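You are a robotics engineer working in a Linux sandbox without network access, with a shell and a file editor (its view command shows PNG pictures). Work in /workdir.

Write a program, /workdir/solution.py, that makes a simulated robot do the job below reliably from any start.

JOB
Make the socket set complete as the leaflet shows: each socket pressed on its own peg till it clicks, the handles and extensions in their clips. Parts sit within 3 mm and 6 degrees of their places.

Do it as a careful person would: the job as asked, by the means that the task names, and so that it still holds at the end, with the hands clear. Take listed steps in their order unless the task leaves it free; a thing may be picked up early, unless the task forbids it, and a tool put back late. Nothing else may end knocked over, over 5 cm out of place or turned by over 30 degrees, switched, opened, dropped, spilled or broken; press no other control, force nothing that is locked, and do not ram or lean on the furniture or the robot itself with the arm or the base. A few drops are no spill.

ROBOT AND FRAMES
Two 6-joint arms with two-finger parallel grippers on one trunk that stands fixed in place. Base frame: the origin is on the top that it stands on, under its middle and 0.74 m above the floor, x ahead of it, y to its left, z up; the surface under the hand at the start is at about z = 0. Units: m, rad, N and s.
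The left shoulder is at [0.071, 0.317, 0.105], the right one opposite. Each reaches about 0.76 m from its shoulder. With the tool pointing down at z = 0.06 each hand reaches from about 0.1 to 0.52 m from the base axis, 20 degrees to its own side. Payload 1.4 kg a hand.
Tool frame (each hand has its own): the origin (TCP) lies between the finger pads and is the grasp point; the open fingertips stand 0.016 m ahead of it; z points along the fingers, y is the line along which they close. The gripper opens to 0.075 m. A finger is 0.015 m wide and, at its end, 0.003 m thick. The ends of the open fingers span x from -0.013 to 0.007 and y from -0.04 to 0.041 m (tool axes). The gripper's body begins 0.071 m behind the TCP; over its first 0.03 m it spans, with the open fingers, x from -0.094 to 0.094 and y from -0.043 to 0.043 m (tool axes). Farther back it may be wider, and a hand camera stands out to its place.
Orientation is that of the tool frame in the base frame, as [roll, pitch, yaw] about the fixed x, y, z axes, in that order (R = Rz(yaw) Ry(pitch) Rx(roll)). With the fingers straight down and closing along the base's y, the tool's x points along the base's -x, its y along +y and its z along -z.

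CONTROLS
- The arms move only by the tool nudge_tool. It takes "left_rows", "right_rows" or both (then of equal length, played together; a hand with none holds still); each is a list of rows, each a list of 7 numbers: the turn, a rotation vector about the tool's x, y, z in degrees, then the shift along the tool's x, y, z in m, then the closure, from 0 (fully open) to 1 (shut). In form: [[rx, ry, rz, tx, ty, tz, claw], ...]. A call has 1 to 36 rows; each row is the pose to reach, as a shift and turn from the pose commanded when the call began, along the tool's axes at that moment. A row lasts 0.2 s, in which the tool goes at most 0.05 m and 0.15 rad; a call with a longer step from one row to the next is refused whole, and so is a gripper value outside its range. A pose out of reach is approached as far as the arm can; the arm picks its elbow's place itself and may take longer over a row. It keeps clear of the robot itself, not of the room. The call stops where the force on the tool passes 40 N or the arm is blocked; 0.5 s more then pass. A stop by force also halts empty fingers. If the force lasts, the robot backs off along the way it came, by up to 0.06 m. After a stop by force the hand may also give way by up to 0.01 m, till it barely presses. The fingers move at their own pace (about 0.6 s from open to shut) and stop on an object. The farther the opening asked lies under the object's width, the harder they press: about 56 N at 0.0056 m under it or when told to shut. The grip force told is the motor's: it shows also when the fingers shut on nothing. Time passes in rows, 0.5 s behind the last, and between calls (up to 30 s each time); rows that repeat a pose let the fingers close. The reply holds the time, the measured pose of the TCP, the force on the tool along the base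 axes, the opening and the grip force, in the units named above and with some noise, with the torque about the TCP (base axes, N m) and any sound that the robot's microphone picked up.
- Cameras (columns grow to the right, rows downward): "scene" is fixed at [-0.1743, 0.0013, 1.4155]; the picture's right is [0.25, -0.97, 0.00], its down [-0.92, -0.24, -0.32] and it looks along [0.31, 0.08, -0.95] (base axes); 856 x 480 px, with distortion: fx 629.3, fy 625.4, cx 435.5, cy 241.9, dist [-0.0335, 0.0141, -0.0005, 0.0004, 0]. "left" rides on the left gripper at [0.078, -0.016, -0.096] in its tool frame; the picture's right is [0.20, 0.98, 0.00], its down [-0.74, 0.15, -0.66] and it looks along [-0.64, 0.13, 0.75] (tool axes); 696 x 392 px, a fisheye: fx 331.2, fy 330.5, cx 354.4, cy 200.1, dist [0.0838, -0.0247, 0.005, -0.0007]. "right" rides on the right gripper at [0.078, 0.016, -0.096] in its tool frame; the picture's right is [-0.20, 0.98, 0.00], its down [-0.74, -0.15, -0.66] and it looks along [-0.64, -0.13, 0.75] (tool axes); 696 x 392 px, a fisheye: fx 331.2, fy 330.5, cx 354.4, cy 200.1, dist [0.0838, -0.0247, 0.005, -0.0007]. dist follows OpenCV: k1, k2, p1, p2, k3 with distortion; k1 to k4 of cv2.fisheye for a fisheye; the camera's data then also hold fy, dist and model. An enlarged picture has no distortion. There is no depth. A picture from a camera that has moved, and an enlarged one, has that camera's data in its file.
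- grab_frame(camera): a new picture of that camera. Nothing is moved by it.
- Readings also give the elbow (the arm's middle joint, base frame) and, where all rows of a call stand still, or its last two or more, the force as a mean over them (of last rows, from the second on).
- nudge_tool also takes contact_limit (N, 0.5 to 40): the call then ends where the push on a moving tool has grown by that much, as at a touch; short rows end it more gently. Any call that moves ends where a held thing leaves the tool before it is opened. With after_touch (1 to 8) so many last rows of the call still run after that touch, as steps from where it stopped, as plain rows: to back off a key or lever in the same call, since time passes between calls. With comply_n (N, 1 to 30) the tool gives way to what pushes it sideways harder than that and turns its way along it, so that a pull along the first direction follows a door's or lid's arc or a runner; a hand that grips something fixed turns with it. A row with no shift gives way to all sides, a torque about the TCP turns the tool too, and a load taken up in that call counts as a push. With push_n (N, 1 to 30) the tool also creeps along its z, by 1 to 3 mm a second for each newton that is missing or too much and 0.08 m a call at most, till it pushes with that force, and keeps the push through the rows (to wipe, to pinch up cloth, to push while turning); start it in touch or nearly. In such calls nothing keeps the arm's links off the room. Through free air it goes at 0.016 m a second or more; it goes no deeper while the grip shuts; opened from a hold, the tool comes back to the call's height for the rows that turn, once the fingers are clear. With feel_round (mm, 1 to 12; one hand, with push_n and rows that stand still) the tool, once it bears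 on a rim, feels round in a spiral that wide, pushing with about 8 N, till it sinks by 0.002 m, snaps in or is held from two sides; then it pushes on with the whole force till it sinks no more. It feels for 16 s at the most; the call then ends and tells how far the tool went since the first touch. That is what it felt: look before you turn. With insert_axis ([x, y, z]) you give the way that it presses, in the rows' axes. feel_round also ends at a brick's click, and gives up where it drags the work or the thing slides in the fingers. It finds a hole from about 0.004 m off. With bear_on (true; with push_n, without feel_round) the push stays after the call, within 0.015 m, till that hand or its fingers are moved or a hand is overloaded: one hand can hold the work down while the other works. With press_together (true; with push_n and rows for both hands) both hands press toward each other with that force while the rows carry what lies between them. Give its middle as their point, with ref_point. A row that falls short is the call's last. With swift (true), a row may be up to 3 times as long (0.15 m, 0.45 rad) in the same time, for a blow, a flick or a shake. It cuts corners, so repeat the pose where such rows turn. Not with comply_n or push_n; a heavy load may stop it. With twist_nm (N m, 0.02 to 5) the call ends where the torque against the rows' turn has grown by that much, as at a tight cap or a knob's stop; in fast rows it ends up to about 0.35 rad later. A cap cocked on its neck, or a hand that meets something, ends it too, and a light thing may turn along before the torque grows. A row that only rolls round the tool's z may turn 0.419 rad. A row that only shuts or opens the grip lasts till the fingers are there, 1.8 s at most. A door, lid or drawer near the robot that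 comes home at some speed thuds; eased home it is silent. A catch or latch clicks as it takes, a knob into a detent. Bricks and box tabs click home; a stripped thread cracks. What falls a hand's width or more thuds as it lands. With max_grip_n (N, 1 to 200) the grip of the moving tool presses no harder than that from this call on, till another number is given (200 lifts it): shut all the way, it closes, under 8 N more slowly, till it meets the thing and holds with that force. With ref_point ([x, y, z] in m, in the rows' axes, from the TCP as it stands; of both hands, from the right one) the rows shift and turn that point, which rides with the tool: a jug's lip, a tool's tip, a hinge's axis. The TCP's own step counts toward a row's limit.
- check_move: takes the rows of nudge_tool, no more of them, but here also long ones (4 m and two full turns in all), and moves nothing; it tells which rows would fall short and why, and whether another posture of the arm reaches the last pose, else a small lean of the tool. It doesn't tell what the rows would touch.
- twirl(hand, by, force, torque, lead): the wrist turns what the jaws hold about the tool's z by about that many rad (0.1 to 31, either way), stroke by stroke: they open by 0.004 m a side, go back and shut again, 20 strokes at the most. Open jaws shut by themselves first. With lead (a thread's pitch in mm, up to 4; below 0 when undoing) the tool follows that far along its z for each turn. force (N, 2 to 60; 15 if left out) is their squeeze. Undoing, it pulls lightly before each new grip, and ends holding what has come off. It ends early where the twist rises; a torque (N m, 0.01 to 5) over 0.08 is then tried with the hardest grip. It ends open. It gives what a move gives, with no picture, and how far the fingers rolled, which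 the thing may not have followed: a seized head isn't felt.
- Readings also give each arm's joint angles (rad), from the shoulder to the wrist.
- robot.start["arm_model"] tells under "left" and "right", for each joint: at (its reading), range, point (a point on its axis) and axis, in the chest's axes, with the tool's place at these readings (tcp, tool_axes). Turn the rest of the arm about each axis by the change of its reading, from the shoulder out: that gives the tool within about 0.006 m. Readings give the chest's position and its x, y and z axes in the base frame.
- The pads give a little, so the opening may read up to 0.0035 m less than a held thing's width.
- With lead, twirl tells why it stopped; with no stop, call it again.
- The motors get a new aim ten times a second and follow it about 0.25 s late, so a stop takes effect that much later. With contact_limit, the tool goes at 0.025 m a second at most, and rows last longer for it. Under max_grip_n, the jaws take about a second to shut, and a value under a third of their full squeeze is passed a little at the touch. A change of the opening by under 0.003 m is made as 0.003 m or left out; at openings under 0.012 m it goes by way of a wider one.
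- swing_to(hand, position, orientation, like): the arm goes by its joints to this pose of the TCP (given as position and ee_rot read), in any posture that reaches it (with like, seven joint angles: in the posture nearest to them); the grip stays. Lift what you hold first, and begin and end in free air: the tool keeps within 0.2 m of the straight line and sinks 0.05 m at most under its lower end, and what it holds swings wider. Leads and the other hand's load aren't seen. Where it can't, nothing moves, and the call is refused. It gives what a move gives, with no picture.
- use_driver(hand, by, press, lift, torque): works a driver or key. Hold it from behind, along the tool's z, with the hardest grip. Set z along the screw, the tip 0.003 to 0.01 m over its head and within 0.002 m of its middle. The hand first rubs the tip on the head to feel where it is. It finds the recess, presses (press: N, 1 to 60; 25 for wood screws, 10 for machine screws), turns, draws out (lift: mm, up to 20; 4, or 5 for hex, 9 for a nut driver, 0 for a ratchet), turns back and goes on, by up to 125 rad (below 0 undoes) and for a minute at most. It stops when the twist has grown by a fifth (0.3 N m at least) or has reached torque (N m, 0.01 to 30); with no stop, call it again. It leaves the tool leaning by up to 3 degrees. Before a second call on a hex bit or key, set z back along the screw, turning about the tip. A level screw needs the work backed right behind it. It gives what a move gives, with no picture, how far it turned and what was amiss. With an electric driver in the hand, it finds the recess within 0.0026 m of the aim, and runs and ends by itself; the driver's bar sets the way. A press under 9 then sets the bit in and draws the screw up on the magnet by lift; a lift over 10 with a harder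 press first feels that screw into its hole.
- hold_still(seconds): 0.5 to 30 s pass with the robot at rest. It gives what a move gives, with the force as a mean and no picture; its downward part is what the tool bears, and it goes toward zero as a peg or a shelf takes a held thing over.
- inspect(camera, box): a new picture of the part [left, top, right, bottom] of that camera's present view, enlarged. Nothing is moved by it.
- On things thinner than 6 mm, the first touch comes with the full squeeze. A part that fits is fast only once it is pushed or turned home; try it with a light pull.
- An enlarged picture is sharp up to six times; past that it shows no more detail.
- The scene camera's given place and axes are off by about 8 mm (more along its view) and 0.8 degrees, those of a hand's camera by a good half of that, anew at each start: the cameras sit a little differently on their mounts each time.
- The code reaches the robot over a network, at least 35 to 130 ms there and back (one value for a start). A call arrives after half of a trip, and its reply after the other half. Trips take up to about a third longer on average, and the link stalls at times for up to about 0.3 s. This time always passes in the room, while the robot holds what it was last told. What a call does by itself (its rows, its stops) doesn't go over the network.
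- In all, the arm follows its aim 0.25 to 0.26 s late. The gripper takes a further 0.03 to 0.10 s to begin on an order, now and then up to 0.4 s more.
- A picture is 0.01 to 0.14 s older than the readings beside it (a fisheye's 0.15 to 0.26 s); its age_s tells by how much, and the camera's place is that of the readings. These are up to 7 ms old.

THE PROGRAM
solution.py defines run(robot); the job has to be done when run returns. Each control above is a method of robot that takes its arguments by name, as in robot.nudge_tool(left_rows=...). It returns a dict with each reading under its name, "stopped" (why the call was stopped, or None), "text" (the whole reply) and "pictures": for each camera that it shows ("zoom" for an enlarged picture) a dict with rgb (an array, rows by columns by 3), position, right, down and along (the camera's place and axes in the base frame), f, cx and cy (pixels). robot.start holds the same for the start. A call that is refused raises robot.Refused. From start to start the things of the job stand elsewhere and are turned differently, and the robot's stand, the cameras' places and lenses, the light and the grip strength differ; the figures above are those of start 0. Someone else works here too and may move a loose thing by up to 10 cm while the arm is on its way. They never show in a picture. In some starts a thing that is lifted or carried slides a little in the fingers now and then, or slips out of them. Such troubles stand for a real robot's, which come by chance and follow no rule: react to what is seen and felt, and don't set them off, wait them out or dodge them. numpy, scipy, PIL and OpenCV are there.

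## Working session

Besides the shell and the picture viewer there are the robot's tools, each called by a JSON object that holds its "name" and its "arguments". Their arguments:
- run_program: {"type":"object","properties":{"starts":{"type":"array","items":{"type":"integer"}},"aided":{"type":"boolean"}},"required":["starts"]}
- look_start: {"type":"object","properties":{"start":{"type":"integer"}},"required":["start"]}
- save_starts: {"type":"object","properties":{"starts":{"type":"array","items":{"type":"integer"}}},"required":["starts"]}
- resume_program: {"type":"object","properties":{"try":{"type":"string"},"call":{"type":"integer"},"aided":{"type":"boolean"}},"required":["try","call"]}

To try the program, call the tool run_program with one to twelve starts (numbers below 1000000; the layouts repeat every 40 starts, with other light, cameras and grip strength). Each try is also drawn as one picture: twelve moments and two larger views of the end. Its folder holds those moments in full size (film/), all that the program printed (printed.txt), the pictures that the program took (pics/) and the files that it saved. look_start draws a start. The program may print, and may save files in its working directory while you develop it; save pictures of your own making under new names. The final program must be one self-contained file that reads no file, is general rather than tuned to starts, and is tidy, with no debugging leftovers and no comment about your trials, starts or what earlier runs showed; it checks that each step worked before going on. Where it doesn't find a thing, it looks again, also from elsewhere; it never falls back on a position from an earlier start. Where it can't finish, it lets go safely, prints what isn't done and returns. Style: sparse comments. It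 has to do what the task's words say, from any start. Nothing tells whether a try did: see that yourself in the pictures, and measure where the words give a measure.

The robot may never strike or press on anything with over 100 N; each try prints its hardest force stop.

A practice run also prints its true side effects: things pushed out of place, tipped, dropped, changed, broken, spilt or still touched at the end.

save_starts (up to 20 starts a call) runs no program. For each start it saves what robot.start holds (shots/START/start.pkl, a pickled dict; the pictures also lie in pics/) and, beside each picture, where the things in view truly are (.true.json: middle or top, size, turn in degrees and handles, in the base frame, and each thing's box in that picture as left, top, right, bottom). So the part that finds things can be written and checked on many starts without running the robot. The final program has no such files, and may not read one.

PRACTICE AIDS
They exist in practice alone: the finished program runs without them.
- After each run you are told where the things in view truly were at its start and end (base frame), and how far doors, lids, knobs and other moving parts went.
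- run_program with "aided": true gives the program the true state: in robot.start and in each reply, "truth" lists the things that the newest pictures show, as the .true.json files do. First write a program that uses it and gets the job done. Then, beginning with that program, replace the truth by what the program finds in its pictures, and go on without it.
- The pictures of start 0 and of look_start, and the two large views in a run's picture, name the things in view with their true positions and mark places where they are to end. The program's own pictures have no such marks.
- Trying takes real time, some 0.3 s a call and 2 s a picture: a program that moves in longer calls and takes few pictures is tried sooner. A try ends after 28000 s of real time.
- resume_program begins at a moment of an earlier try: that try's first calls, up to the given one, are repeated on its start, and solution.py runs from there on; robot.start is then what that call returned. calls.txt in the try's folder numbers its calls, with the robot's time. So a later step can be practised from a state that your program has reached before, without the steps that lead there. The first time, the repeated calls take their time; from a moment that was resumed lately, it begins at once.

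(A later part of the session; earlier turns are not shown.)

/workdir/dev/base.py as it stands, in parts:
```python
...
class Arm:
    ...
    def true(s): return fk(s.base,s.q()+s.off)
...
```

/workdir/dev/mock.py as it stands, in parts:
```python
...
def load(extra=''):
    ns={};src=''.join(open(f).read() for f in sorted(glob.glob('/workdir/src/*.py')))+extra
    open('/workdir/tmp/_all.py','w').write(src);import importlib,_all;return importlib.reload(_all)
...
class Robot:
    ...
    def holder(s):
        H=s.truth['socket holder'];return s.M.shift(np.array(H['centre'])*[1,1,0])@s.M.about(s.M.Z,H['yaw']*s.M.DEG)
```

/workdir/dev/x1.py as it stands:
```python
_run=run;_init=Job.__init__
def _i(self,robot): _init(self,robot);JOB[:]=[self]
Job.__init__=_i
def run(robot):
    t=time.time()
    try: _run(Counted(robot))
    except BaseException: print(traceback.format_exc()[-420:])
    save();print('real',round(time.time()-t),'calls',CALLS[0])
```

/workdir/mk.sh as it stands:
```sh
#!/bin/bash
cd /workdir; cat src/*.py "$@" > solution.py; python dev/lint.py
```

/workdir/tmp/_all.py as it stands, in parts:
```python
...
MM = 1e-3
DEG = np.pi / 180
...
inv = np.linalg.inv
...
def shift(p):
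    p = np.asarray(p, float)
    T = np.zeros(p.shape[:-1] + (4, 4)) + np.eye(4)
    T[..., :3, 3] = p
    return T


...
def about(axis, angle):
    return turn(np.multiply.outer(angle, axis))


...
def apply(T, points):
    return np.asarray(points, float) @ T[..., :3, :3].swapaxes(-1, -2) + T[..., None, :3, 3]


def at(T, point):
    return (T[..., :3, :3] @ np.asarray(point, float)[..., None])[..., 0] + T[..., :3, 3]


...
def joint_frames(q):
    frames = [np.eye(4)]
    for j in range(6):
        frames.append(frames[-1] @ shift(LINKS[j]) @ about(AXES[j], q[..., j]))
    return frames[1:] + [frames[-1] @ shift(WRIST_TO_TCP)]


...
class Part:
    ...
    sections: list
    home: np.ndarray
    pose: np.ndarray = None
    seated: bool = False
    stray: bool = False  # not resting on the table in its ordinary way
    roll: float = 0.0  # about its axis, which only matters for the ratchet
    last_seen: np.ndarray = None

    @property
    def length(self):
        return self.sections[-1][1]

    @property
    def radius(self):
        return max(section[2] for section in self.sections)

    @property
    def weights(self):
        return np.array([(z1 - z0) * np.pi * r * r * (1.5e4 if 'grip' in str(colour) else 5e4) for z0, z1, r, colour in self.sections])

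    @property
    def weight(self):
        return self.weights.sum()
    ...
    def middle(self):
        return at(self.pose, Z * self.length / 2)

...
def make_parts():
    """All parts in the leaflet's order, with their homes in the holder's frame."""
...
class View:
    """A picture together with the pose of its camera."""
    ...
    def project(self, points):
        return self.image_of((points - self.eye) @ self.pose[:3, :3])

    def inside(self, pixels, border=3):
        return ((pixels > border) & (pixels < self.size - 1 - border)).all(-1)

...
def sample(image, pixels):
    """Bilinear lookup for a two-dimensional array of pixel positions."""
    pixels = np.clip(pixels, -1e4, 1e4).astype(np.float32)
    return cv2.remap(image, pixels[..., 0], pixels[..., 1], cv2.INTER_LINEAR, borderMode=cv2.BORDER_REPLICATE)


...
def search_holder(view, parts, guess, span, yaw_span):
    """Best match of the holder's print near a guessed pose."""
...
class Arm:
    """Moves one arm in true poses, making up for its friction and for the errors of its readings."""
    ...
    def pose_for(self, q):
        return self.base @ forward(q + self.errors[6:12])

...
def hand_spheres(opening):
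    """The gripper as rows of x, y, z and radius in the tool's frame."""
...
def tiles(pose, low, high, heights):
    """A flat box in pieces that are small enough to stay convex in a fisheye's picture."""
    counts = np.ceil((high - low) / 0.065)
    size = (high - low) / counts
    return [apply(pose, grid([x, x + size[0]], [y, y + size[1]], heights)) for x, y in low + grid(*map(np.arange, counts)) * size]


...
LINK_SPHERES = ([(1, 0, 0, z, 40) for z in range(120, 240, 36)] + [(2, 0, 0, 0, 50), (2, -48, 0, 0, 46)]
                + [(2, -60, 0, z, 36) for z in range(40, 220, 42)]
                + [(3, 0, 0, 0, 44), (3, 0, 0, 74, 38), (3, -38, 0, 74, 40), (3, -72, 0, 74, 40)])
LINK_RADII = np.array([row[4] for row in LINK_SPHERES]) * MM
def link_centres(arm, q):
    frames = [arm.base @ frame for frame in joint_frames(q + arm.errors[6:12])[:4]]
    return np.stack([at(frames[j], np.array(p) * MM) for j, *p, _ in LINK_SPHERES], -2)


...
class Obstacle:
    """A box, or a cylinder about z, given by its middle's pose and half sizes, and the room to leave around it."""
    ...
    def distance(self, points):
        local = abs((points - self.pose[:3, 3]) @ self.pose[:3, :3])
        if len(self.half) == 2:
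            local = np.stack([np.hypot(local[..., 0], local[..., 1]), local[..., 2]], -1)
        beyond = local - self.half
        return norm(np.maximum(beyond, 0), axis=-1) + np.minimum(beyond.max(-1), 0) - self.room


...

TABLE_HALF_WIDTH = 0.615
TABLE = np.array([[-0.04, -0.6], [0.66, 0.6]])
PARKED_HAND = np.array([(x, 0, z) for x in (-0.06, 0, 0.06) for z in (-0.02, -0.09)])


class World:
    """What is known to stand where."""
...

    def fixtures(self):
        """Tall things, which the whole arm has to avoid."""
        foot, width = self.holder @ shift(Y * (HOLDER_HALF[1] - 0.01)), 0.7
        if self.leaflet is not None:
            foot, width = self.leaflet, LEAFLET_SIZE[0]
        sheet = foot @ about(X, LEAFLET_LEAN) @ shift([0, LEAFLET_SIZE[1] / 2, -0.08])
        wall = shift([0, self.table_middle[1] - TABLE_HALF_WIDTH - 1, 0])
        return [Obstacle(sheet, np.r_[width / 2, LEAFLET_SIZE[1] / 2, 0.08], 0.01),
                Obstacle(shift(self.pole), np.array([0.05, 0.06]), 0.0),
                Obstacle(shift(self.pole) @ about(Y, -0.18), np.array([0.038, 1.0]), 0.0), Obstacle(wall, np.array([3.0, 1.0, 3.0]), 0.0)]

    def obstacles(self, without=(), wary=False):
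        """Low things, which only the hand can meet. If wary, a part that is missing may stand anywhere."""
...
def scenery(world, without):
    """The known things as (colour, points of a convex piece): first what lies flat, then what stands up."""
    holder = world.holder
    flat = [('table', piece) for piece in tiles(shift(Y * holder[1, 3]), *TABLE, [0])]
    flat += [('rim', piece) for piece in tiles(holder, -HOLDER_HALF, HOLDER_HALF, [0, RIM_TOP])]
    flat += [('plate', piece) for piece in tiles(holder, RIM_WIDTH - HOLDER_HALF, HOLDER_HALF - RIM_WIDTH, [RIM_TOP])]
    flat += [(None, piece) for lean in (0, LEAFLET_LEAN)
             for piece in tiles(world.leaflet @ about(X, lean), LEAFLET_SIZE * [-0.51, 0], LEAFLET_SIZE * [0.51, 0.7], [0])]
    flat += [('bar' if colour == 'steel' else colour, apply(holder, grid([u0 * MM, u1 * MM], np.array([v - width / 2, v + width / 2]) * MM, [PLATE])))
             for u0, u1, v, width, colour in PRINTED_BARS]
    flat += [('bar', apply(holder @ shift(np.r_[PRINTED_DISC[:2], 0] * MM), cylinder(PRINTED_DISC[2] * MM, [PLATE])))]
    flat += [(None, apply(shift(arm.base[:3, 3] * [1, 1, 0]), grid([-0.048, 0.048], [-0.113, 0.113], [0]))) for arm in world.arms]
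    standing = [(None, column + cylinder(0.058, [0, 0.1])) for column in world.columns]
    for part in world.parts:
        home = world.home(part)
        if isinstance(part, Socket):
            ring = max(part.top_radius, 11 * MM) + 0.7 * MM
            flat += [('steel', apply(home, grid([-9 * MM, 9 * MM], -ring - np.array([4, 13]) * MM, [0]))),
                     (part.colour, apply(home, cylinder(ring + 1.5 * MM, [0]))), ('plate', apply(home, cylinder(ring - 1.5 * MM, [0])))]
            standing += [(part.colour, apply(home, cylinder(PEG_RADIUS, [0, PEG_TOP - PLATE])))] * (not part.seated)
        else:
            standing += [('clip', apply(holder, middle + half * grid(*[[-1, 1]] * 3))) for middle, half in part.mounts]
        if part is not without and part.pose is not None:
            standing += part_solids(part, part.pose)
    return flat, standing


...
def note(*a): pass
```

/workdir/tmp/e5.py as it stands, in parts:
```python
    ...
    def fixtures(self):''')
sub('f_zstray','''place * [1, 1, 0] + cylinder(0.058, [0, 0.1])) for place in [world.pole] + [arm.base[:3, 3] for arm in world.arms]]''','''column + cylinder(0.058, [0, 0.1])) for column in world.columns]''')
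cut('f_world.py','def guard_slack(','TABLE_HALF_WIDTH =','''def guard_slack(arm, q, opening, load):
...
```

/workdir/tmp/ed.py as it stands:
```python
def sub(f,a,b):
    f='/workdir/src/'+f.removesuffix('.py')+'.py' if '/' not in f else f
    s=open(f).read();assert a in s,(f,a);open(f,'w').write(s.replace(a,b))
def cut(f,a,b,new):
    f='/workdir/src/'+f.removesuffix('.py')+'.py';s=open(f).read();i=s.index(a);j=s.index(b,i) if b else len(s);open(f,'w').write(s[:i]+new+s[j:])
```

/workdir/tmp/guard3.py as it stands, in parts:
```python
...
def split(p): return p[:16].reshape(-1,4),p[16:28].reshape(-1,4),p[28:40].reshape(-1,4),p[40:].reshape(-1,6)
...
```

View /workdir/runs/054_start77/film/05_280s.png

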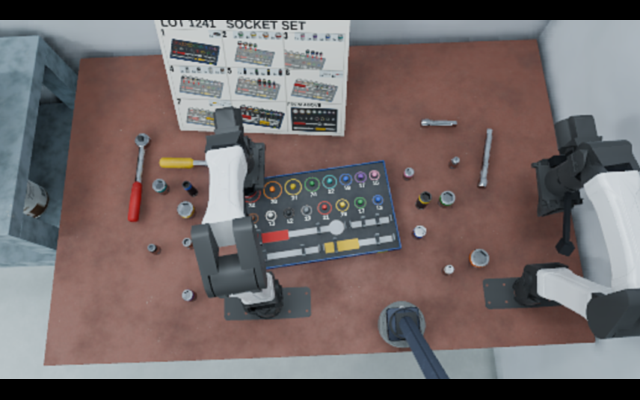

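```bash
cd /workdir && cat > tmp/wall.py <<'EOF'
import pickle,sys,json,glob,os,numpy as np
sys.path[:0]=['dev']
from drops import *
M=load('\ndef note(*a): pass')
from _all import *
np.set_printoptions(precision=3,suppress=True,linewidth=200)
ims=[]
for s in sorted(int(d) for d in os.listdir('shots') if d.isdigit()):
    st=pickle.load(open(f'shots/{s}/start.pkl','rb'))
    v=View(st['pictures']['scene'])
    th=json.load(open(f'shots/{s}/pics/000_scene.true.json'))['things']
    H=next((t for t in th if 'holder' in t['name']),None)
    if H is None: print(s,'no holder'); continue
    T=shift(np.array(H['centre'])*[1,1,0])@about(Z,H['yaw']*DEG)
    g=search_holder(v,make_parts(),T,0.05,0)
    off=g[:3,3]-T[:3,3]
    xs=np.arange(-0.15,0.8,0.002);ys=H['centre'][1]+np.arange(-0.8,0.8,0.002)
    P=np.stack([*np.meshgrid(xs,ys,indexing='ij'),np.zeros((len(xs),len(ys)))],-1)+off
    px=v.project(P);im=sample(v.rgb.astype(np.float32),px);ins=v.inside(px)
    red=((im[...,0]-im[...,2])/(im.sum(2)+20)>0.06)&ins
    red=cv2.morphologyEx(red.astype(np.uint8),cv2.MORPH_OPEN,np.ones((5,5),np.uint8))
    pts=[]
    for i,x in enumerate(xs):
        k=np.flatnonzero(red[i])
        if len(k)>20 and k[0]>3 and ins[i,k[0]-3]: pts.append((x,ys[k[0]]-H['centre'][1]))
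    pts=np.array(pts);best=(0,None)
    for a in np.arange(-12,12.1,.25):
        c=pts[:,1]-np.tan(a*DEG)*(pts[:,0]-H['centre'][0])
        for c0 in np.arange(-.7,-.5,.002):
            n=(abs(c-c0)<.003).sum()
            if n>best[0]: best=(n,a,round(c0,3))
    print(s,'holder',H['centre'][:2],H['yaw'],'off',off[:2],'edge',best, 'wall y', None if best[1] is None else round(H['centre'][1]+best[2]-np.tan(best[1]*DEG)*H['centre'][0],3))
EOF
python tmp/wall.py
```

```text
0 holder [0.267, 0.187] -95.0 off [ 0.01  -0.005] edge (np.int64(186), np.float64(0.5), np.float64(-0.634)) wall y -0.449
1 holder [0.294, -0.106] -93.0 off [-0.014 -0.005] edge (np.int64(396), np.float64(0.0), np.float64(-0.63)) wall y -0.736
2 holder [0.3, -0.267] -82.0 off [0.011 0.026] edge (np.int64(408), np.float64(0.75), np.float64(-0.636)) wall y -0.907
3 holder [0.34, -0.211] -91.0 off [0.002 0.026] edge (np.int64(331), np.float64(0.5), np.float64(-0.624)) wall y -0.838
4 holder [0.287, 0.199] -90.0 off [ 0.002 -0.006] edge (np.int64(260), np.float64(0.25), np.float64(-0.632)) wall y -0.434
5 holder [0.269, 0.176] -91.0 off [-0.006  0.012] edge (np.int64(147), np.float64(-1.0), np.float64(-0.62)) wall y -0.439
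6 holder [0.353, -0.017] -93.0 off [-0.018 -0.003] edge (np.int64(263), np.float64(0.25), np.float64(-0.61)) wall y -0.629
7 holder [0.313, -0.025] -88.0 off [ 0.01  -0.004] edge (np.int64(337), np.float64(0.25), np.float64(-0.62)) wall y -0.646
8 holder [0.338, -0.202] -92.0 off [0.016 0.007] edge (np.int64(398), np.float64(0.0), np.float64(-0.636)) wall y -0.838
9 holder [0.279, 0.181] -87.0 off [ 0.028 -0.007] edge (np.int64(174), np.float64(-0.25), np.float64(-0.624)) wall y -0.442
10 holder [0.345, -0.118] -94.0 off [0.015 0.019] edge (np.int64(401), np.float64(0.0), np.float64(-0.626)) wall y -0.744
11 holder [0.286, -0.222] -90.0 off [ 0.016 -0.006] edge (np.int64(402), np.float64(0.5), np.float64(-0.62)) wall y -0.844
12 holder [0.288, 0.084] -87.0 off [0.001 0.016] edge (np.int64(304), np.float64(1.5), np.float64(-0.624)) wall y -0.548
13 holder [0.339, 0.083] -90.0 off [ 0.016 -0.008] edge (np.int64(290), np.float64(0.0), np.float64(-0.632)) wall y -0.549
14 holder [0.342, 0.175] -88.0 off [ 0.012 -0.008] edge (np.int64(143), np.float64(-1.0), np.float64(-0.614)) wall y -0.433
15 holder [0.276, -0.224] -85.0 off [0.013 0.009] edge (np.int64(305), np.float64(0.0), np.float64(-0.634)) wall y -0.858
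16 holder [0.266, -0.219] -93.0 off [0.018 0.009] edge (np.int64(168), np.float64(-0.5), np.float64(-0.622)) wall y -0.839
17 holder [0.315, -0.216] -87.0 off [-0.007  0.012] edge (np.int64(377), np.float64(1.0), np.float64(-0.622)) wall y -0.843
18 holder [0.289, 0.184] -99.0 off [-0.019 -0.005] edge (np.int64(218), np.float64(0.0), np.float64(-0.628)) wall y -0.444
19 holder [0.303, 0.185] -88.0 off [-0.006 -0.002] edge (np.int64(130), np.float64(-0.25), np.float64(-0.616)) wall y -0.43
20 holder [0.331, -0.22] -88.0 off [-0.006  0.002] edge (np.int64(398), np.float64(0.0), np.float64(-0.616)) wall y -0.836
21 holder [0.296, -0.114] -91.0 off [ 0.014 -0.   ] edge (np.int64(387), np.float64(-0.25), np.float64(-0.632)) wall y -0.745
22 holder [0.352, -0.122] -94.0 off [-0.014  0.003] edge (np.int64(394), np.float64(0.25), np.float64(-0.612)) wall y -0.736
23 holder [0.288, -0.271] -83.0 off [-0.012 -0.036] edge (np.int64(404), np.float64(-1.5), np.float64(-0.634)) wall y -0.897
24 holder [0.359, 0.18] -92.0 off [0.011 0.018] edge (np.int64(286), np.float64(-0.25), np.float64(-0.632)) wall y -0.45
25 holder [0.361, -0.21] -87.0 off [-0.01   0.007] edge (np.int64(259), np.float64(-0.25), np.float64(-0.612)) wall y -0.82
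26 holder [0.284, -0.208] -91.0 off [-0.016  0.022] edge (np.int64(319), np.float64(0.75), np.float64(-0.626)) wall y -0.838
27 holder [0.337, 0.194] -92.0 off [-0.006  0.006] edge (np.int64(209), np.float64(0.25), np.float64(-0.628)) wall y -0.435
28 holder [0.287, -0.112] -96.0 off [-0.    -0.002] edge (np.int64(268), np.float64(0.5), np.float64(-0.628)) wall y -0.743
29 holder [0.27, 0.176] -84.0 off [ 0.014 -0.001] edge (np.int64(297), np.float64(-0.5), np.float64(-0.606)) wall y -0.428
30 holder [0.341, 0.19] -93.0 off [-0.003 -0.014] edge (np.int64(158), np.float64(0.25), np.float64(-0.632)) wall y -0.443
31 holder [0.309, -0.232] -90.0 off [0.004 0.01 ] edge (np.int64(238), np.float64(0.0), np.float64(-0.592)) wall y -0.824
32 holder [0.335, 0.181] -94.0 off [ 0.002 -0.   ] edge (np.int64(235), np.float64(-0.5), np.float64(-0.632)) wall y -0.448
33 holder [0.267, 0.081] -85.0 off [-0.027  0.038] edge (np.int64(304), np.float64(2.25), np.float64(-0.59)) wall y -0.519
34 holder [0.334, 0.094] -88.0 off [ 0.012 -0.012] edge (np.int64(177), np.float64(-1.0), np.float64(-0.636)) wall y -0.536
35 holder [0.302, -0.211] -95.0 off [-0.006 -0.001] edge (np.int64(224), np.float64(-0.25), np.float64(-0.622)) wall y -0.832
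36 holder [0.319, 0.084] -97.0 off [-0.011  0.022] edge (np.int64(288), np.float64(1.25), np.float64(-0.62)) wall y -0.543
37 holder [0.265, 0.179] -84.0 off [0.001 0.008] edge (np.int64(120), np.float64(-0.25), np.float64(-0.612)) wall y -0.432
38 holder [0.336, -0.012] -86.0 off [-0.006 -0.006] edge (np.int64(398), np.float64(0.5), np.float64(-0.626)) wall y -0.641
39 holder [0.277, 0.181] -86.0 off [-0.009  0.007] edge (np.int64(246), np.float64(-0.75), np.float64(-0.614)) wall y -0.429
86 holder [0.353, -0.017] -93.0 off [0.008 0.04 ] edge (np.int64(65), np.float64(3.25), np.float64(-0.7)) wall y -0.737
200 holder [0.267, 0.187] -95.0 off [ 0.029 -0.011] edge (np.int64(255), np.float64(1.0), np.float64(-0.642)) wall y -0.46
201 holder [0.294, -0.106] -93.0 off [-0.004  0.008] edge (np.int64(394), np.float64(-0.5), np.float64(-0.622)) wall y -0.725
202 holder [0.3, -0.267] -82.0 off [ 0.012 -0.012] edge (np.int64(366), np.float64(0.75), np.float64(-0.62)) wall y -0.891
203 holder [0.34, -0.211] -91.0 off [ 0.008 -0.024] edge (np.int64(288), np.float64(-0.75), np.float64(-0.636)) wall y -0.843
204 holder [0.287, 0.199] -90.0 off [-0.002 -0.016] edge (np.int64(155), np.float64(-0.75), np.float64(-0.638)) wall y -0.435
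205 holder [0.269, 0.176] -91.0 off [0.006 0.014] edge (np.int64(159), np.float64(0.5), np.float64(-0.616)) wall y -0.442
206 holder [0.353, -0.017] -93.0 off [ 0.009 -0.028] edge (np.int64(259), np.float64(-1.25), np.float64(-0.628)) wall y -0.637
207 holder [0.313, -0.025] -88.0 off [ 0.025 -0.015] edge (np.int64(340), np.float64(-0.5), np.float64(-0.62)) wall y -0.642
208 holder [0.338, -0.202] -92.0 off [-0.004  0.008] edge (np.int64(273), np.float64(-0.25), np.float64(-0.624)) wall y -0.825
209 holder [0.279, 0.181] -87.0 off [-0.005  0.012] edge (np.int64(150), np.float64(1.5), np.float64(-0.614)) wall y -0.44
210 holder [0.345, -0.118] -94.0 off [-0.004  0.006] edge (np.int64(398), np.float64(0.25), np.float64(-0.624)) wall y -0.744
211 holder [0.286, -0.222] -90.0 off [ 0.006 -0.008] edge (np.int64(401), np.float64(0.0), np.float64(-0.618)) wall y -0.84
212 holder [0.288, 0.084] -87.0 off [-0.034  0.   ] edge (np.int64(183), np.float64(0.5), np.float64(-0.62)) wall y -0.539
213 holder [0.339, 0.083] -90.0 off [0.018 0.024] edge (np.int64(277), np.float64(0.0), np.float64(-0.63)) wall y -0.547
214 holder [0.342, 0.175] -88.0 off [ 0.006 -0.01 ] edge (np.int64(254), np.float64(-1.25), np.float64(-0.602)) wall y -0.42
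215 holder [0.276, -0.224] -85.0 off [-0.002  0.002] edge (np.int64(399), np.float64(0.5), np.float64(-0.618)) wall y -0.844
216 holder [0.266, -0.219] -93.0 off [-0.001  0.02 ] edge (np.int64(189), np.float64(0.0), np.float64(-0.6)) wall y -0.819
217 holder [0.315, -0.216] -87.0 off [-0.008  0.002] edge (np.int64(326), np.float64(-0.25), np.float64(-0.608)) wall y -0.823
218 holder [0.289, 0.184] -99.0 off [-0.003  0.017] edge (np.int64(244), np.float64(0.0), np.float64(-0.616)) wall y -0.432
219 holder [0.303, 0.185] -88.0 off [0.014 0.004] edge (np.int64(149), np.float64(0.0), np.float64(-0.634)) wall y -0.449
```

```bash
cd /workdir && cat > tmp/wall2.py <<'EOF'
import pickle,sys,glob,re,numpy as np
sys.path[:0]=['dev']
from drops import *
M=load('\ndef note(*a): pass')
from _all import *
np.set_printoptions(precision=3,suppress=True,linewidth=200)
W={0:-.455,4:-.435,5:-.44,9:-.441,14:-.428,18:-.438,19:-.44,24:-.45,27:-.435,29:-.428,30:-.443,32:-.448,37:-.432,39:-.429}
for d in sorted(glob.glob('runs/0[3-5]*')):
    lay=int(d.split('start')[1])%40
    if lay not in W: continue
    try: mv=pickle.load(open(d+'/moves.pkl','rb'));ck=pickle.load(open(sorted(glob.glob(d+'/ck_*'))[0],'rb'))
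    except Exception as e: continue
    e=ck['arms'][1]['errors'];lean={int(l.split()[0]) for l in open(d+'/notes.txt') if 'leant' in l}
    out=[]
    for m in mv:
        if m['hand']!='right': continue
        fr=[m['base']@f for f in joint_frames(m['q']+e[6:12]*[0,1,1,1,1,1])[:4]]
        c=np.array([at(fr[j],np.array(p)*MM) for j,*p,_ in LINK_SPHERES])
        g=c[:,1]-LINK_RADII-W[lay]
        out.append((round(g.min()*1000),m['call'],int(g.argmin()),m['call'] in lean))
    print(d[5:],lay,sorted(out)[:8])
EOF
python tmp/wall2.py
```

```text
035_start40 0 [(49, 580, 4, False), (50, 356, 4, False), (50, 1044, 4, False), (51, 442, 4, False), (51, 705, 4, False), (52, 671, 4, False), (54, 1442, 4, False), (55, 548, 4, False)]
037_start44 4 [(51, 53, 4, False), (51, 61, 4, False), (60, 55, 4, False), (70, 71, 14, False), (75, 67, 4, False), (84, 69, 4, False), (85, 4, 4, False), (85, 73, 4, False)]
040_start44 4 [(49, 999, 4, False), (49, 1001, 4, False), (50, 869, 4, False), (51, 8, 4, False), (51, 861, 4, False), (57, 867, 4, False), (57, 871, 4, False), (58, 57, 4, False)]
041_start44 4 [(50, 8, 4, False), (57, 57, 4, False), (58, 63, 4, False), (59, 77, 4, False), (64, 71, 14, False), (70, 59, 4, False), (76, 75, 4, False), (84, 73, 4, False)]
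042_start58 18 [(35, 914, 4, False), (46, 58, 4, False), (48, 900, 14, False), (52, 8, 4, False), (57, 912, 4, False), (57, 916, 4, False), (64, 72, 14, False), (67, 906, 14, False)]
042_start67 27 [(30, 707, 4, False), (34, 667, 4, False), (40, 73, 4, False), (42, 693, 4, False), (44, 68, 4, False), (49, 56, 4, False), (50, 79, 14, False), (51, 8, 4, False)]
043_start44 4 [(51, 8, 4, False), (57, 1026, 4, False), (58, 57, 4, False), (59, 65, 4, False), (66, 845, 4, False), (67, 73, 14, False), (70, 59, 4, False), (72, 1030, 4, False)]
043_start58 18 [(47, 8, 4, False), (69, 68, 4, False), (70, 78, 14, False), (72, 64, 4, False), (76, 62, 4, False), (85, 74, 4, False), (85, 76, 4, False), (87, 80, 4, False)]
044_start44 4 [(51, 8, 4, False), (52, 77, 4, False), (54, 380, 4, False), (57, 57, 4, False), (59, 63, 4, False), (60, 497, 4, False), (65, 71, 14, False), (69, 55, 4, False)]
044_start58 18 [(52, 8, 4, False), (68, 78, 14, False), (70, 64, 4, False), (70, 68, 4, False), (71, 589, 4, False), (76, 62, 4, False), (85, 74, 4, False), (85, 76, 4, False)]
045_start45 5 [(20, 453, 4, False), (22, 458, 4, False), (24, 455, 4, False), (26, 457, 4, False), (27, 456, 4, False), (34, 71, 14, False), (48, 720, 4, False), (53, 171, 4, False)]
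045_start49 9 [(24, 737, 4, False), (30, 57, 4, False), (31, 719, 4, False), (36, 731, 4, False), (47, 721, 4, False), (48, 725, 4, False), (50, 69, 14, False), (55, 727, 4, False)]
047_start5 5 [(54, 8, 4, False), (56, 58, 14, False), (66, 472, 4, False), (70, 74, 4, False), (70, 470, 4, False), (84, 56, 11, False), (90, 4, 4, False), (90, 10, 4, False)]
049_start54 14 [(25, 69, 14, False), (40, 8, 4, False), (47, 59, 4, False), (54, 57, 4, False), (66, 584, 4, False), (67, 588, 4, False), (71, 71, 4, False), (74, 65, 4, False)]
049_start59 19 [(44, 67, 4, False), (54, 8, 4, False), (54, 355, 4, False), (55, 351, 4, False), (55, 353, 4, False), (55, 354, 4, False), (56, 356, 4, False), (69, 69, 4, False)]
049_start80 0 [(52, 136, 4, False), (55, 141, 4, False), (59, 138, 4, False), (61, 139, 4, False), (61, 140, 4, False), (62, 544, 4, False), (63, 75, 4, False), (64, 540, 4, False)]
050_start59 19 [(44, 67, 4, False), (53, 57, 14, False), (54, 8, 4, False), (69, 69, 4, False), (84, 63, 4, False), (90, 10, 4, False), (90, 75, 4, False), (91, 4, 4, False)]
051_start59 19 [(45, 67, 4, False), (52, 8, 4, False), (52, 57, 14, False), (70, 69, 4, False), (84, 63, 4, False), (90, 10, 4, False), (90, 75, 4, False), (91, 4, 4, False)]
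052_start64 24 [(40, 67, 4, False), (59, 364, 4, False), (62, 350, 4, False), (64, 8, 4, False), (64, 366, 4, False), (70, 348, 4, False), (76, 360, 4, False), (79, 352, 4, False)]
053_start109 29 [(42, 8, 4, False), (46, 164, 4, False), (46, 169, 4, False), (52, 166, 4, False), (54, 167, 4, False), (54, 168, 4, False), (74, 59, 11, False), (77, 55, 4, False)]
053_start70 30 [(50, 310, 4, False), (55, 8, 4, False), (79, 61, 4, False), (83, 71, 4, False), (87, 63, 4, False), (87, 522, 4, False), (87, 527, 4, False), (89, 312, 4, False)]
053_start72 32 [(63, 8, 4, False), (84, 61, 4, False), (85, 63, 4, False), (87, 67, 4, False), (89, 364, 4, False), (90, 359, 4, False), (90, 361, 4, False), (90, 362, 4, False)]
054_start77 37 [(-5, 136, 4, True), (-4, 138, 4, True), (-4, 139, 4, False), (-4, 140, 4, False), (-4, 141, 4, True), (25, 59, 4, False), (37, 69, 14, False), (47, 8, 4, False)]
054_start79 39 [(11, 210, 4, False), (23, 542, 4, False), (26, 56, 4, False), (29, 625, 4, False), (30, 619, 4, False), (30, 622, 4, False), (31, 621, 4, False), (32, 624, 4, False)]
```

```bash
cd /workdir && python - <<'EOF'
import cv2,numpy as np
ims=[cv2.imread(f'shots/{s}/pics/000_scene.png') for s in (2,23,0,37)]
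ims=[cv2.resize(i,(700,393)) for i in ims]
cv2.imwrite('tmp/a.png',np.vstack([np.hstack(ims[:2]),np.hstack(ims[2:])]))
EOF
```

```text
(no output)
```

View /workdir/tmp/a.png

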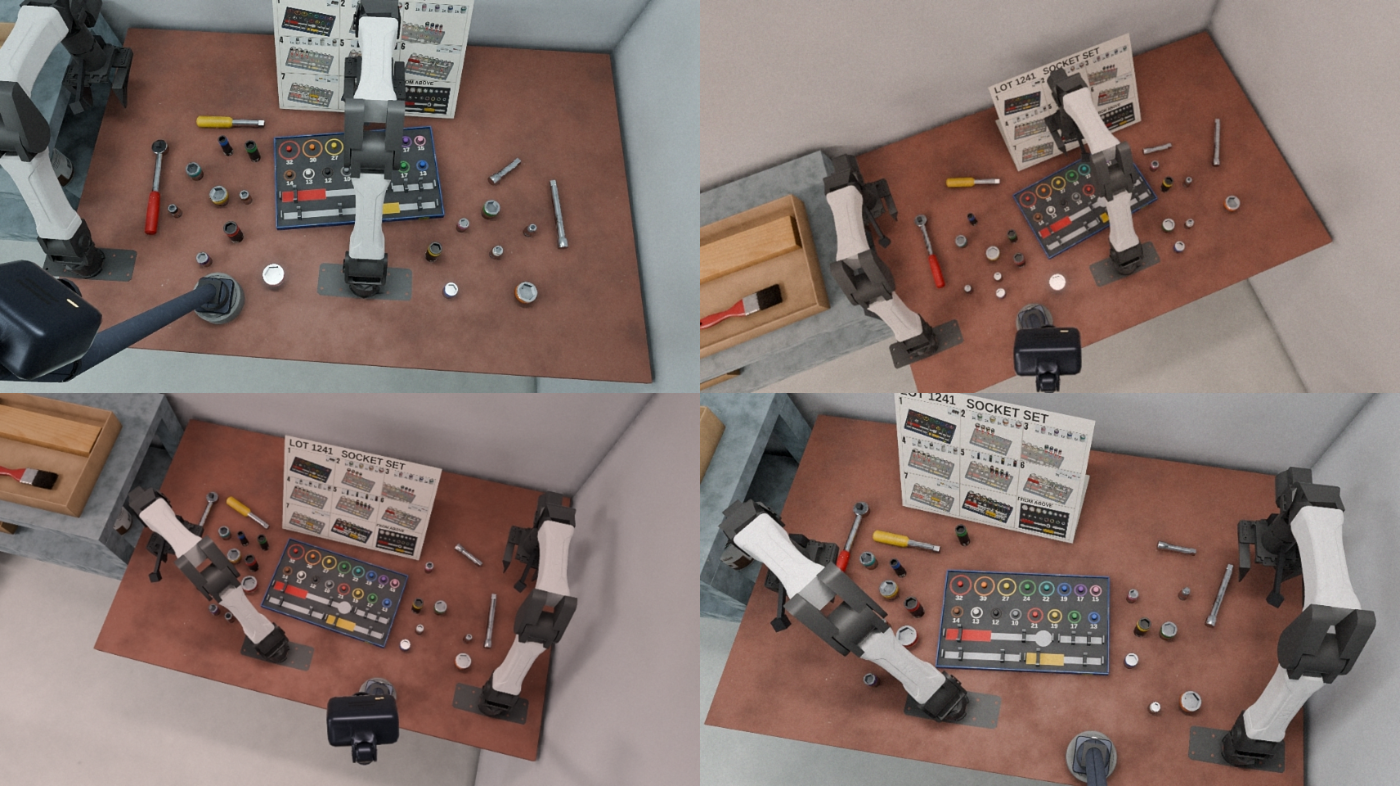

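```bash
cd /workdir && cat > tmp/bench.py <<'EOF'
import pickle,sys,json,glob,os,numpy as np
sys.path[:0]=['dev']
from drops import *
M=load('\ndef note(*a): pass')
from _all import *
rows=[]
for z in (0.0,0.08,0.16):
  ims=[]
  for s in (23,0,203,31,30,16):
    st=pickle.load(open(f'shots/{s}/start.pkl','rb'))
    v=View(st['pictures']['scene'])
    th=json.load(open(f'shots/{s}/pics/000_scene.true.json'))['things']
    H=next((t for t in th if 'holder' in t['name']),None)
    T=shift(np.array(H['centre'])*[1,1,0])@about(Z,H['yaw']*DEG)
    off=search_holder(v,make_parts(),T,0.05,0)[:3,3]-T[:3,3]
    xs=np.arange(0.8,0.0,-0.0025);ys=H['centre'][1]+np.arange(1.05,0.5,-0.0025)
    P=np.stack([*np.meshgrid(xs,ys,indexing='ij'),np.full((len(xs),len(ys)),z)],-1)+off
    px=v.project(P);im=(sample(v.rgb.astype(np.float32),px)*v.inside(px)[...,None]).astype(np.uint8)
    for y in (0.6,0.7,0.8): im[::4,int((1.05-y)/.0025)]=(255,255,0)
    for x in (0.2,0.4,0.6,.7): im[int((.8-x)/.0025),::4]=(255,255,0)
    ims.append(im)
  rows.append(np.hstack(ims))
cv2.imwrite('tmp/a.png',np.vstack(rows)[...,::-1])
EOF
python tmp/bench.py
```

```text
(no output)
```

View /workdir/tmp/a.png

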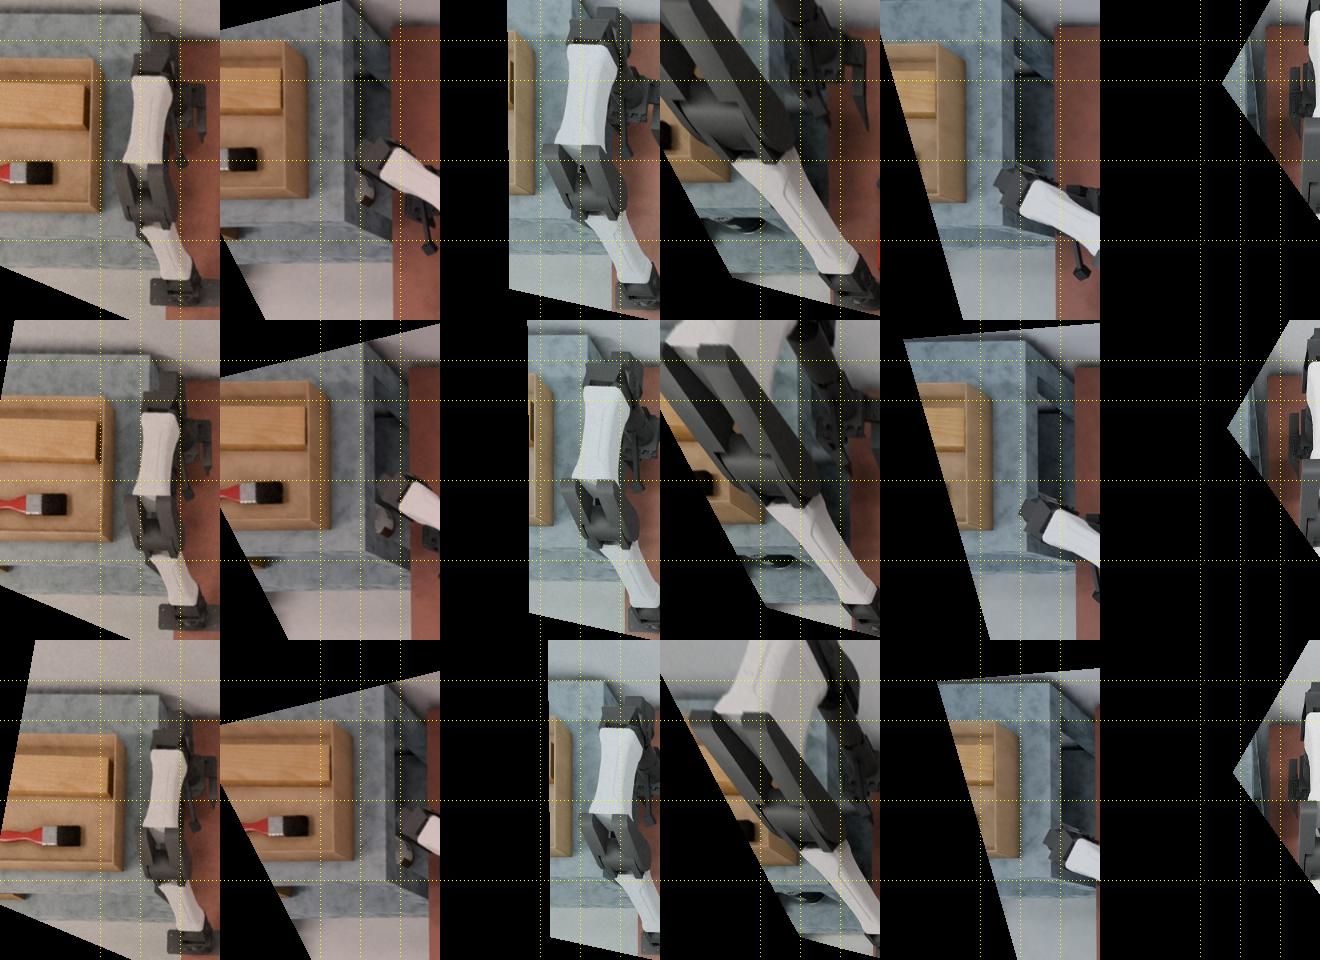

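```bash
cd /workdir && cat > tmp/e1.py <<'EOF'
import sys
sys.path.insert(0, 'tmp')
from ed import *
sub('f_world', """TABLE_HALF_WIDTH = 0.615
TABLE = np.array([[-0.04, -0.6], [0.66, 0.6]])
""", """TABLE = np.array([[-0.04, -0.6], [0.66, 0.6]])
# The side wall, the back wall and the workbench, as the middles of cubes 2 m wide.
SURROUNDINGS = np.array([[0, -1.595, 0], [1.67, 0, 0], [1.2, 1.645, -0.8]])
""")
sub('f_world', """    def fixtures(self):""", """    @property
    def table(self):
        \"\"\"The frame that is square with the robot and level with the table's middle.\"\"\"
        stand = shift(self.pole) @ about(Z, np.mean([arm.errors[5] for arm in self.arms]))
        return stand @ shift(Y * at(inv(stand), self.table_middle))

    def fixtures(self):""")
sub('f_world', """        wall = shift([0, self.table_middle[1] - TABLE_HALF_WIDTH - 1, 0])
""", "")
sub('f_world', """                Obstacle(shift(self.pole) @ about(Y, -0.18), np.array([0.038, 1.0]), 0.0), Obstacle(wall, np.array([3.0, 1.0, 3.0]), 0.0)]
""", """                Obstacle(shift(self.pole) @ about(Y, -0.18), np.array([0.038, 1.0]), 0.0),
                *(Obstacle(pose, np.ones(3), 0.0) for pose in self.table @ shift(SURROUNDINGS))]
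""")
sub('f_zstray', "tiles(shift(Y * holder[1, 3]), *TABLE, [0])", "tiles(world.table, *TABLE, [0])")
EOF
python tmp/e1.py; grep -n "table_middle\|TABLE" src/*.py dev/*.py | cut -c1-200
cat > tmp/wall3.py <<'EOF'
import pickle,sys,glob,re,numpy as np
sys.path[:0]=['dev']
from drops import *
M=load('\ndef note(*a): pass')
from _all import *
for d in sorted(glob.glob('runs/04[5-9]*')+glob.glob('runs/05*')):
    try: mv=pickle.load(open(d+'/moves.pkl','rb'));ck=pickle.load(open(sorted(glob.glob(d+'/ck_*'))[0],'rb'))
    except Exception as e: continue
    arms=[]
    for a in ck['arms']:
        b=Arm.__new__(Arm);b.__dict__.update(a);arms.append(b)
    w=World(arms);w.__dict__.update(ck['world']);fx=w.fixtures()[3:]
    res=np.full((3,2),9.)
    for m in mv:
        arm=arms[m['hand']=='right'];sp=hand_spheres(.03)
        P=np.vstack([apply(arm.pose_for(m['q']),sp[:,:3]),link_centres(arm,m['q'])]);r=np.r_[sp[:,3],LINK_RADII]
        for k,f in enumerate(fx):
            g=(f.distance(P)-r).min()
            if g<res[k,0]: res[k]=g,m['call']
    print(d[5:],int(d.split('start')[1])%40,[(round(a*1000),int(b)) for a,b in res])
EOF
python tmp/wall3.py
```

```text
src/f_world.py:118:TABLE = np.array([[-0.04, -0.6], [0.66, 0.6]])
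src/f_world.py:131:        self.table_middle = None
src/f_world.py:149:        return stand @ shift(Y * at(inv(stand), self.table_middle))
src/f_world.py:216:        spots = grid(np.arange(-0.03, 0.66, 0.004), self.table_middle[1] + np.arange(-0.6, 0.6, 0.004), [0])
src/f_zstray.py:9:    flat = [('table', piece) for piece in tiles(world.table, *TABLE, [0])]
src/g_plan.py:145:    poses = shift(np.c_[x, y + world.table_middle[1], 0 * x]) @ about(Z, yaw) @ shift(
src/h_look.py:138:                world.table_middle = world.holder[:3, 3]
src/h_look.py:198:        views += self.scan(spots[(abs(spots[:, :2] - [0.295, world.table_middle[1]]) < [0.255, 0.54]).all(1)])
045_start41 1 [(-15, 765), (69, 614), (25, 637)]
045_start45 5 [(0, 453), (73, 627), (58, 668)]
045_start47 7 [(14, 86), (63, 119), (6, 117)]
045_start49 9 [(-4, 737), (89, 671), (57, 648)]
045_start53 13 [(2, 359), (61, 1054), (75, 325)]
045_start57 17 [(7, 905), (68, 1059), (-10, 516)]
047_start13 13 [(1, 60), (83, 547), (0, 430)]
047_start2 2 [(49, 65), (102, 99), (-31, 107)]
047_start5 5 [(9, 58), (95, 625), (39, 506)]
047_start8 8 [(7, 267), (103, 319), (-8, 145)]
048_start13 13 [(17, 64), (53, 58), (107, 108)]
048_start8 8 [(54, 79), (80, 99), (-22, 111)]
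049_start51 11 [(38, 587), (80, 549), (13, 119)]
049_start54 14 [(6, 69), (74, 81), (61, 537)]
049_start56 16 [(20, 94), (100, 105), (58, 111)]
049_start59 19 [(15, 67), (94, 59), (92, 492)]
049_start60 20 [(29, 80), (132, 35), (-9, 106)]
049_start80 0 [(2, 61), (93, 472), (60, 105)]
050_start13 13 [(19, 62), (87, 103), (109, 99)]
050_start56 16 [(19, 96), (98, 111), (57, 109)]
050_start59 19 [(7, 57), (94, 59), (92, 119)]
051_start13 13 [(19, 62), (86, 103), (106, 99)]
051_start56 16 [(21, 85), (100, 101), (57, 105)]
051_start59 19 [(7, 57), (93, 59), (91, 122)]
052_start102 22 [(22, 73), (74, 85), (-1, 121)]
052_start48 8 [(16, 536), (69, 69), (11, 115)]
052_start63 23 [(50, 645), (114, 101), (34, 32)]
052_start64 24 [(6, 67), (91, 515), (85, 111)]
052_start65 25 [(14, 81), (56, 65), (12, 111)]
052_start82 2 [(26, 593), (100, 109), (-31, 114)]
053_start109 29 [(35, 57), (87, 550), (44, 92)]
053_start66 26 [(16, 761), (75, 676), (-25, 111)]
053_start68 28 [(-4, 700), (107, 109), (20, 119)]
053_start70 30 [(13, 310), (108, 65), (84, 482)]
053_start71 31 [(41, 78), (131, 34), (-11, 113)]
053_start72 32 [(21, 69), (75, 81), (60, 91)]
054_start113 33 [(9, 72), (63, 60), (76, 99)]
054_start74 34 [(16, 62), (61, 76), (111, 94)]
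054_start75 35 [(27, 94), (130, 78), (36, 106)]
054_start77 37 [(-14, 136), (73, 477), (54, 342)]
054_start78 38 [(20, 78), (52, 58), (26, 99)]
054_start79 39 [(-2, 210), (66, 726), (84, 100)]
```

```bash
cd /workdir && sed -i 's/"""The frame that is square with the robot and level with the table.s middle."""/"""The robot'"'"'s base frame, moved sideways to the middle of the table."""/' src/f_world.py && ./mk.sh dev/dbg.py dev/x1.py && cat dev/smoke.py dev/mock.py | head -150
```

```text
unused: ['SHOW']
"""Runs the logic on a kinematic mock, with made-up vision and random faults."""
import sys,collections;sys.path[:0]=['/workdir/dev']
from data import *
M=load('\nimport traceback\nNOTES=[]\ndef note(*a): NOTES.append(a)\ndef compare(*a): pass\ndef state(*a): pass\ndef checkpoint(*a): pass');from _all import *
n=int(sys.argv[1]);fault=float(sys.argv[2]);rng=np.random.default_rng(n);r=Robot(M,n);job=Job(r);w=job.world;t=time.time()
TRUE={p.name:true_pose(M,p,np.eye(4),r.truth) for p in w.parts}
for i,(k,v) in enumerate(TRUE.items()):
    if v is None: TRUE[k]=shift([.1+.012*i,r.holder()[1,3]+.56*(-1)**i,0])
keep=sys.argv[3].split(',') if len(sys.argv)>3 else None
M.search_holder=lambda *a:r.holder();M.search_leaflet=lambda v,H:H@shift(Y*.16);M.white_balance=lambda *a:np.ones(3,np.float32)
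M.fit_edges=lambda view,e,start,*a,**k:Fit(start,np.eye(6)*1e6,500,.8 if rng.random()>fault else .2)
Arm.calibrate=lambda s,q,c,i:s.sightings.append((q,c,i))
def loc(part,views,spots,*a,**k): return (.8,TRUE[part.name])
def sk(world,part,views,spots,g):
    T=shift(part.last_seen*[1,1,0]) if part.last_seen is not None else shift(TRUE[part.name][:3,3]*[1,1,0])
    if rng.random()<fault: return .1,T
    if rng.random()<.6: return .5,TRUE[part.name]
    return .5,T@about(Z,rng.uniform(0,6))@shift(Z*.014)@part.stances[rng.integers(len(part.stances))]
M.seek=sk;M.refine=lambda w,p,poses,*a,**k:poses[0];M.evidence=lambda *a:(np.array([.5]),np.array([1.]));M.shaft_slope=lambda *a:0 if rng.random()>fault else .1
M.drive_roll=lambda *a:0.0 if rng.random()>.4 else rng.choice([-1,1])*1.745
M.locate=loc;M.polish=lambda part,pose,*a,**k:(.8 if rng.random()>fault else .1,pose);M.slide_along=lambda p,pose,v:(.5,pose)
M.agreement=lambda part,poses,*a,**k:.8-abs(np.arange(len(poses))-len(poses)//2)*.01
pick=Job.pick
def _p(s,part,leg):
    r.grip[leg.arm.hand]=0;r.want=leg.grasp.width-.001;pick(s,part,leg)
Job.pick=_p;nud=r.nudge_tool
def _n(**k):
    h='left' if 'left_rows' in k else 'right';a=job.arms[h=='right'];c=k[h+'_rows'][-1][6]
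    if c==1 and not a.held and r.width[h]>.01: r.grip[h]=r.want
    if c<1: r.grip[h]=0
    o=nud(**k);a.reply=o
    if a.held and isinstance(a.held,Socket) and norm(at(a.pose,a.hold[:3,3])-w.home(a.held)[:3,3])<.06 and (a.pose@a.hold)[2,3]<PLATE-.002 and rng.random()>fault: o['text']='heard: snap'
    if rng.random()<fault/8 and w.leaflet is not None and all(p.pose is not None for p in w.parts): o['stopped']='force';r.cmd={h:r.T(h) for h in r.cmd}
    if a.held and rng.random()<fault/10: r.grip[h]=0;o[h+'_gripper_width']=0;r.cmd={h:r.T(h) for h in r.cmd}
    return o
r.nudge_tool=_n
_sq=Job.square_up
def _q(s,R):
    r.want=.0115;_sq(s,R)
Job.square_up=_q
if keep:
    sv=Job.survey
    def _s(s):
        sv(s)
        if len(sys.argv)>4: R=w.parts[17];R.roll=np.float64(sys.argv[4])*DEG;R.stray=R.toppled
        for p in w.parts:
            if not any(p.name.startswith(k) for k in keep): p.pose,p.seated=w.home(p),True
    Job.survey=_s
M.Job=lambda robot:job
if hasattr(M,'run'): M.run(r)
else: job.complete();job.withdraw()
print('left',[p.name for p in w.parts if not p.seated],'calls',r.calls,round(time.time()-t),'s',collections.Counter(' '.join(str(x)[:38] for x in a[:2]) for a in M.NOTES if a[0] in('TROUBLE','TOUR','NO WAY')),[a[1][-300:] for a in M.NOTES if a[0]=='PERSIST'])
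import os
if os.environ.get('V'): print('; '.join(' '.join(str(np.round(x,1)) if not isinstance(x,str) else x[:25] for x in a) for a in M.NOTES if a[0] in('LEG','TROUBLE','NO WAY','  check')))
import sys,pickle,glob,time,copy;sys.path[:0]=['/workdir/tmp']
from tr import truth
def load(extra=''):
    ns={};src=''.join(open(f).read() for f in sorted(glob.glob('/workdir/src/*.py')))+extra
    open('/workdir/tmp/_all.py','w').write(src);import importlib,_all;return importlib.reload(_all)
import numpy as np
from scipy.spatial.transform import Rotation
class Robot:
    class Refused(Exception): pass
    def __init__(s,M,n):
        s.M=M;s.start=pickle.load(open(f'/workdir/shots/{n%40}/start.pkl','rb'));s.truth=truth(n%40);s.calls=0;s.rows=0
        s.arms={h:M.Arm(s,h) for h in('left','right')};s.cmd={h:a.read_pose() for h,a in s.arms.items()}
        s.q={h:a.joints for h,a in s.arms.items()};s.width={h:0.075 for h in s.arms};s.trace=[];s.grip={h:0 for h in s.arms}
    def T(s,h): return s.arms[h].read_base@s.M.forward(s.q[h])
    def reply(s):
        r=dict(stopped=None,text='',time=s.rows*0.2);s.calls+=1
        for h in s.arms:
            T=s.T(h);r[h+'_position']=T[:3,3].tolist();r[h+'_ee_rot']=Rotation.from_matrix(T[:3,:3]).as_euler('xyz').tolist()
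            r[h+'_joint angles']=[0]*7;r[h+'_gripper_width']=max(s.width[h],s.grip[h]);r[h+'_ft_force']=[0,0,0]
        return r
    def to(s,h,T):
        M=s.M;q=M.inverse(M.inv(s.arms[h].read_base)@T);assert M.joint_room(q)>-1e-3,('short',q)
        F=M.Arm.FRICTION;s.q[h]=np.clip(s.q[h],q-F,q+F);s.cmd[h]=T;s.trace.append((h,s.q[h]))
    def nudge_tool(s,left_rows=None,right_rows=None,**kw):
        h='left' if left_rows else 'right';rows=np.array(left_rows or right_rows);M=s.M;T0=s.cmd[h];assert len(rows)<=36
        for r in rows:
            T=T0@M.shift(r[3:6])@M.turn(r[:3]*M.DEG);d=M.twist(M.inv(s.cmd[h])@T)
            assert M.norm(d[:3])<=0.05 and M.norm(d[3:])<=0.15 and 0<=r[6]<=1,(d,r)
            s.to(h,T);s.width[h]=(1-r[6])*0.075;s.rows+=1
        return s.reply()
    def swing_to(s,hand,position,orientation,like=None):
        T=s.M.shift(position);T[:3,:3]=Rotation.from_euler('xyz',orientation).as_matrix();s.to(hand,T);return s.reply()
    def pic(s,camera):
        p=dict(s.start['pictures'][camera])
        if camera!='scene':
            T=s.T(camera)@s.arms[camera].read_mount;p.update(position=T[:3,3],right=T[:3,0],down=T[:3,1],along=T[:3,2])
        return p
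    def grab_frame(s,camera): s.calls+=1;return dict(pictures={camera:s.pic(camera)})
    def inspect(s,camera,box): s.calls+=1;return dict(pictures={'zoom':s.pic(camera)})
    def holder(s):
        H=s.truth['socket holder'];return s.M.shift(np.array(H['centre'])*[1,1,0])@s.M.about(s.M.Z,H['yaw']*s.M.DEG)
```

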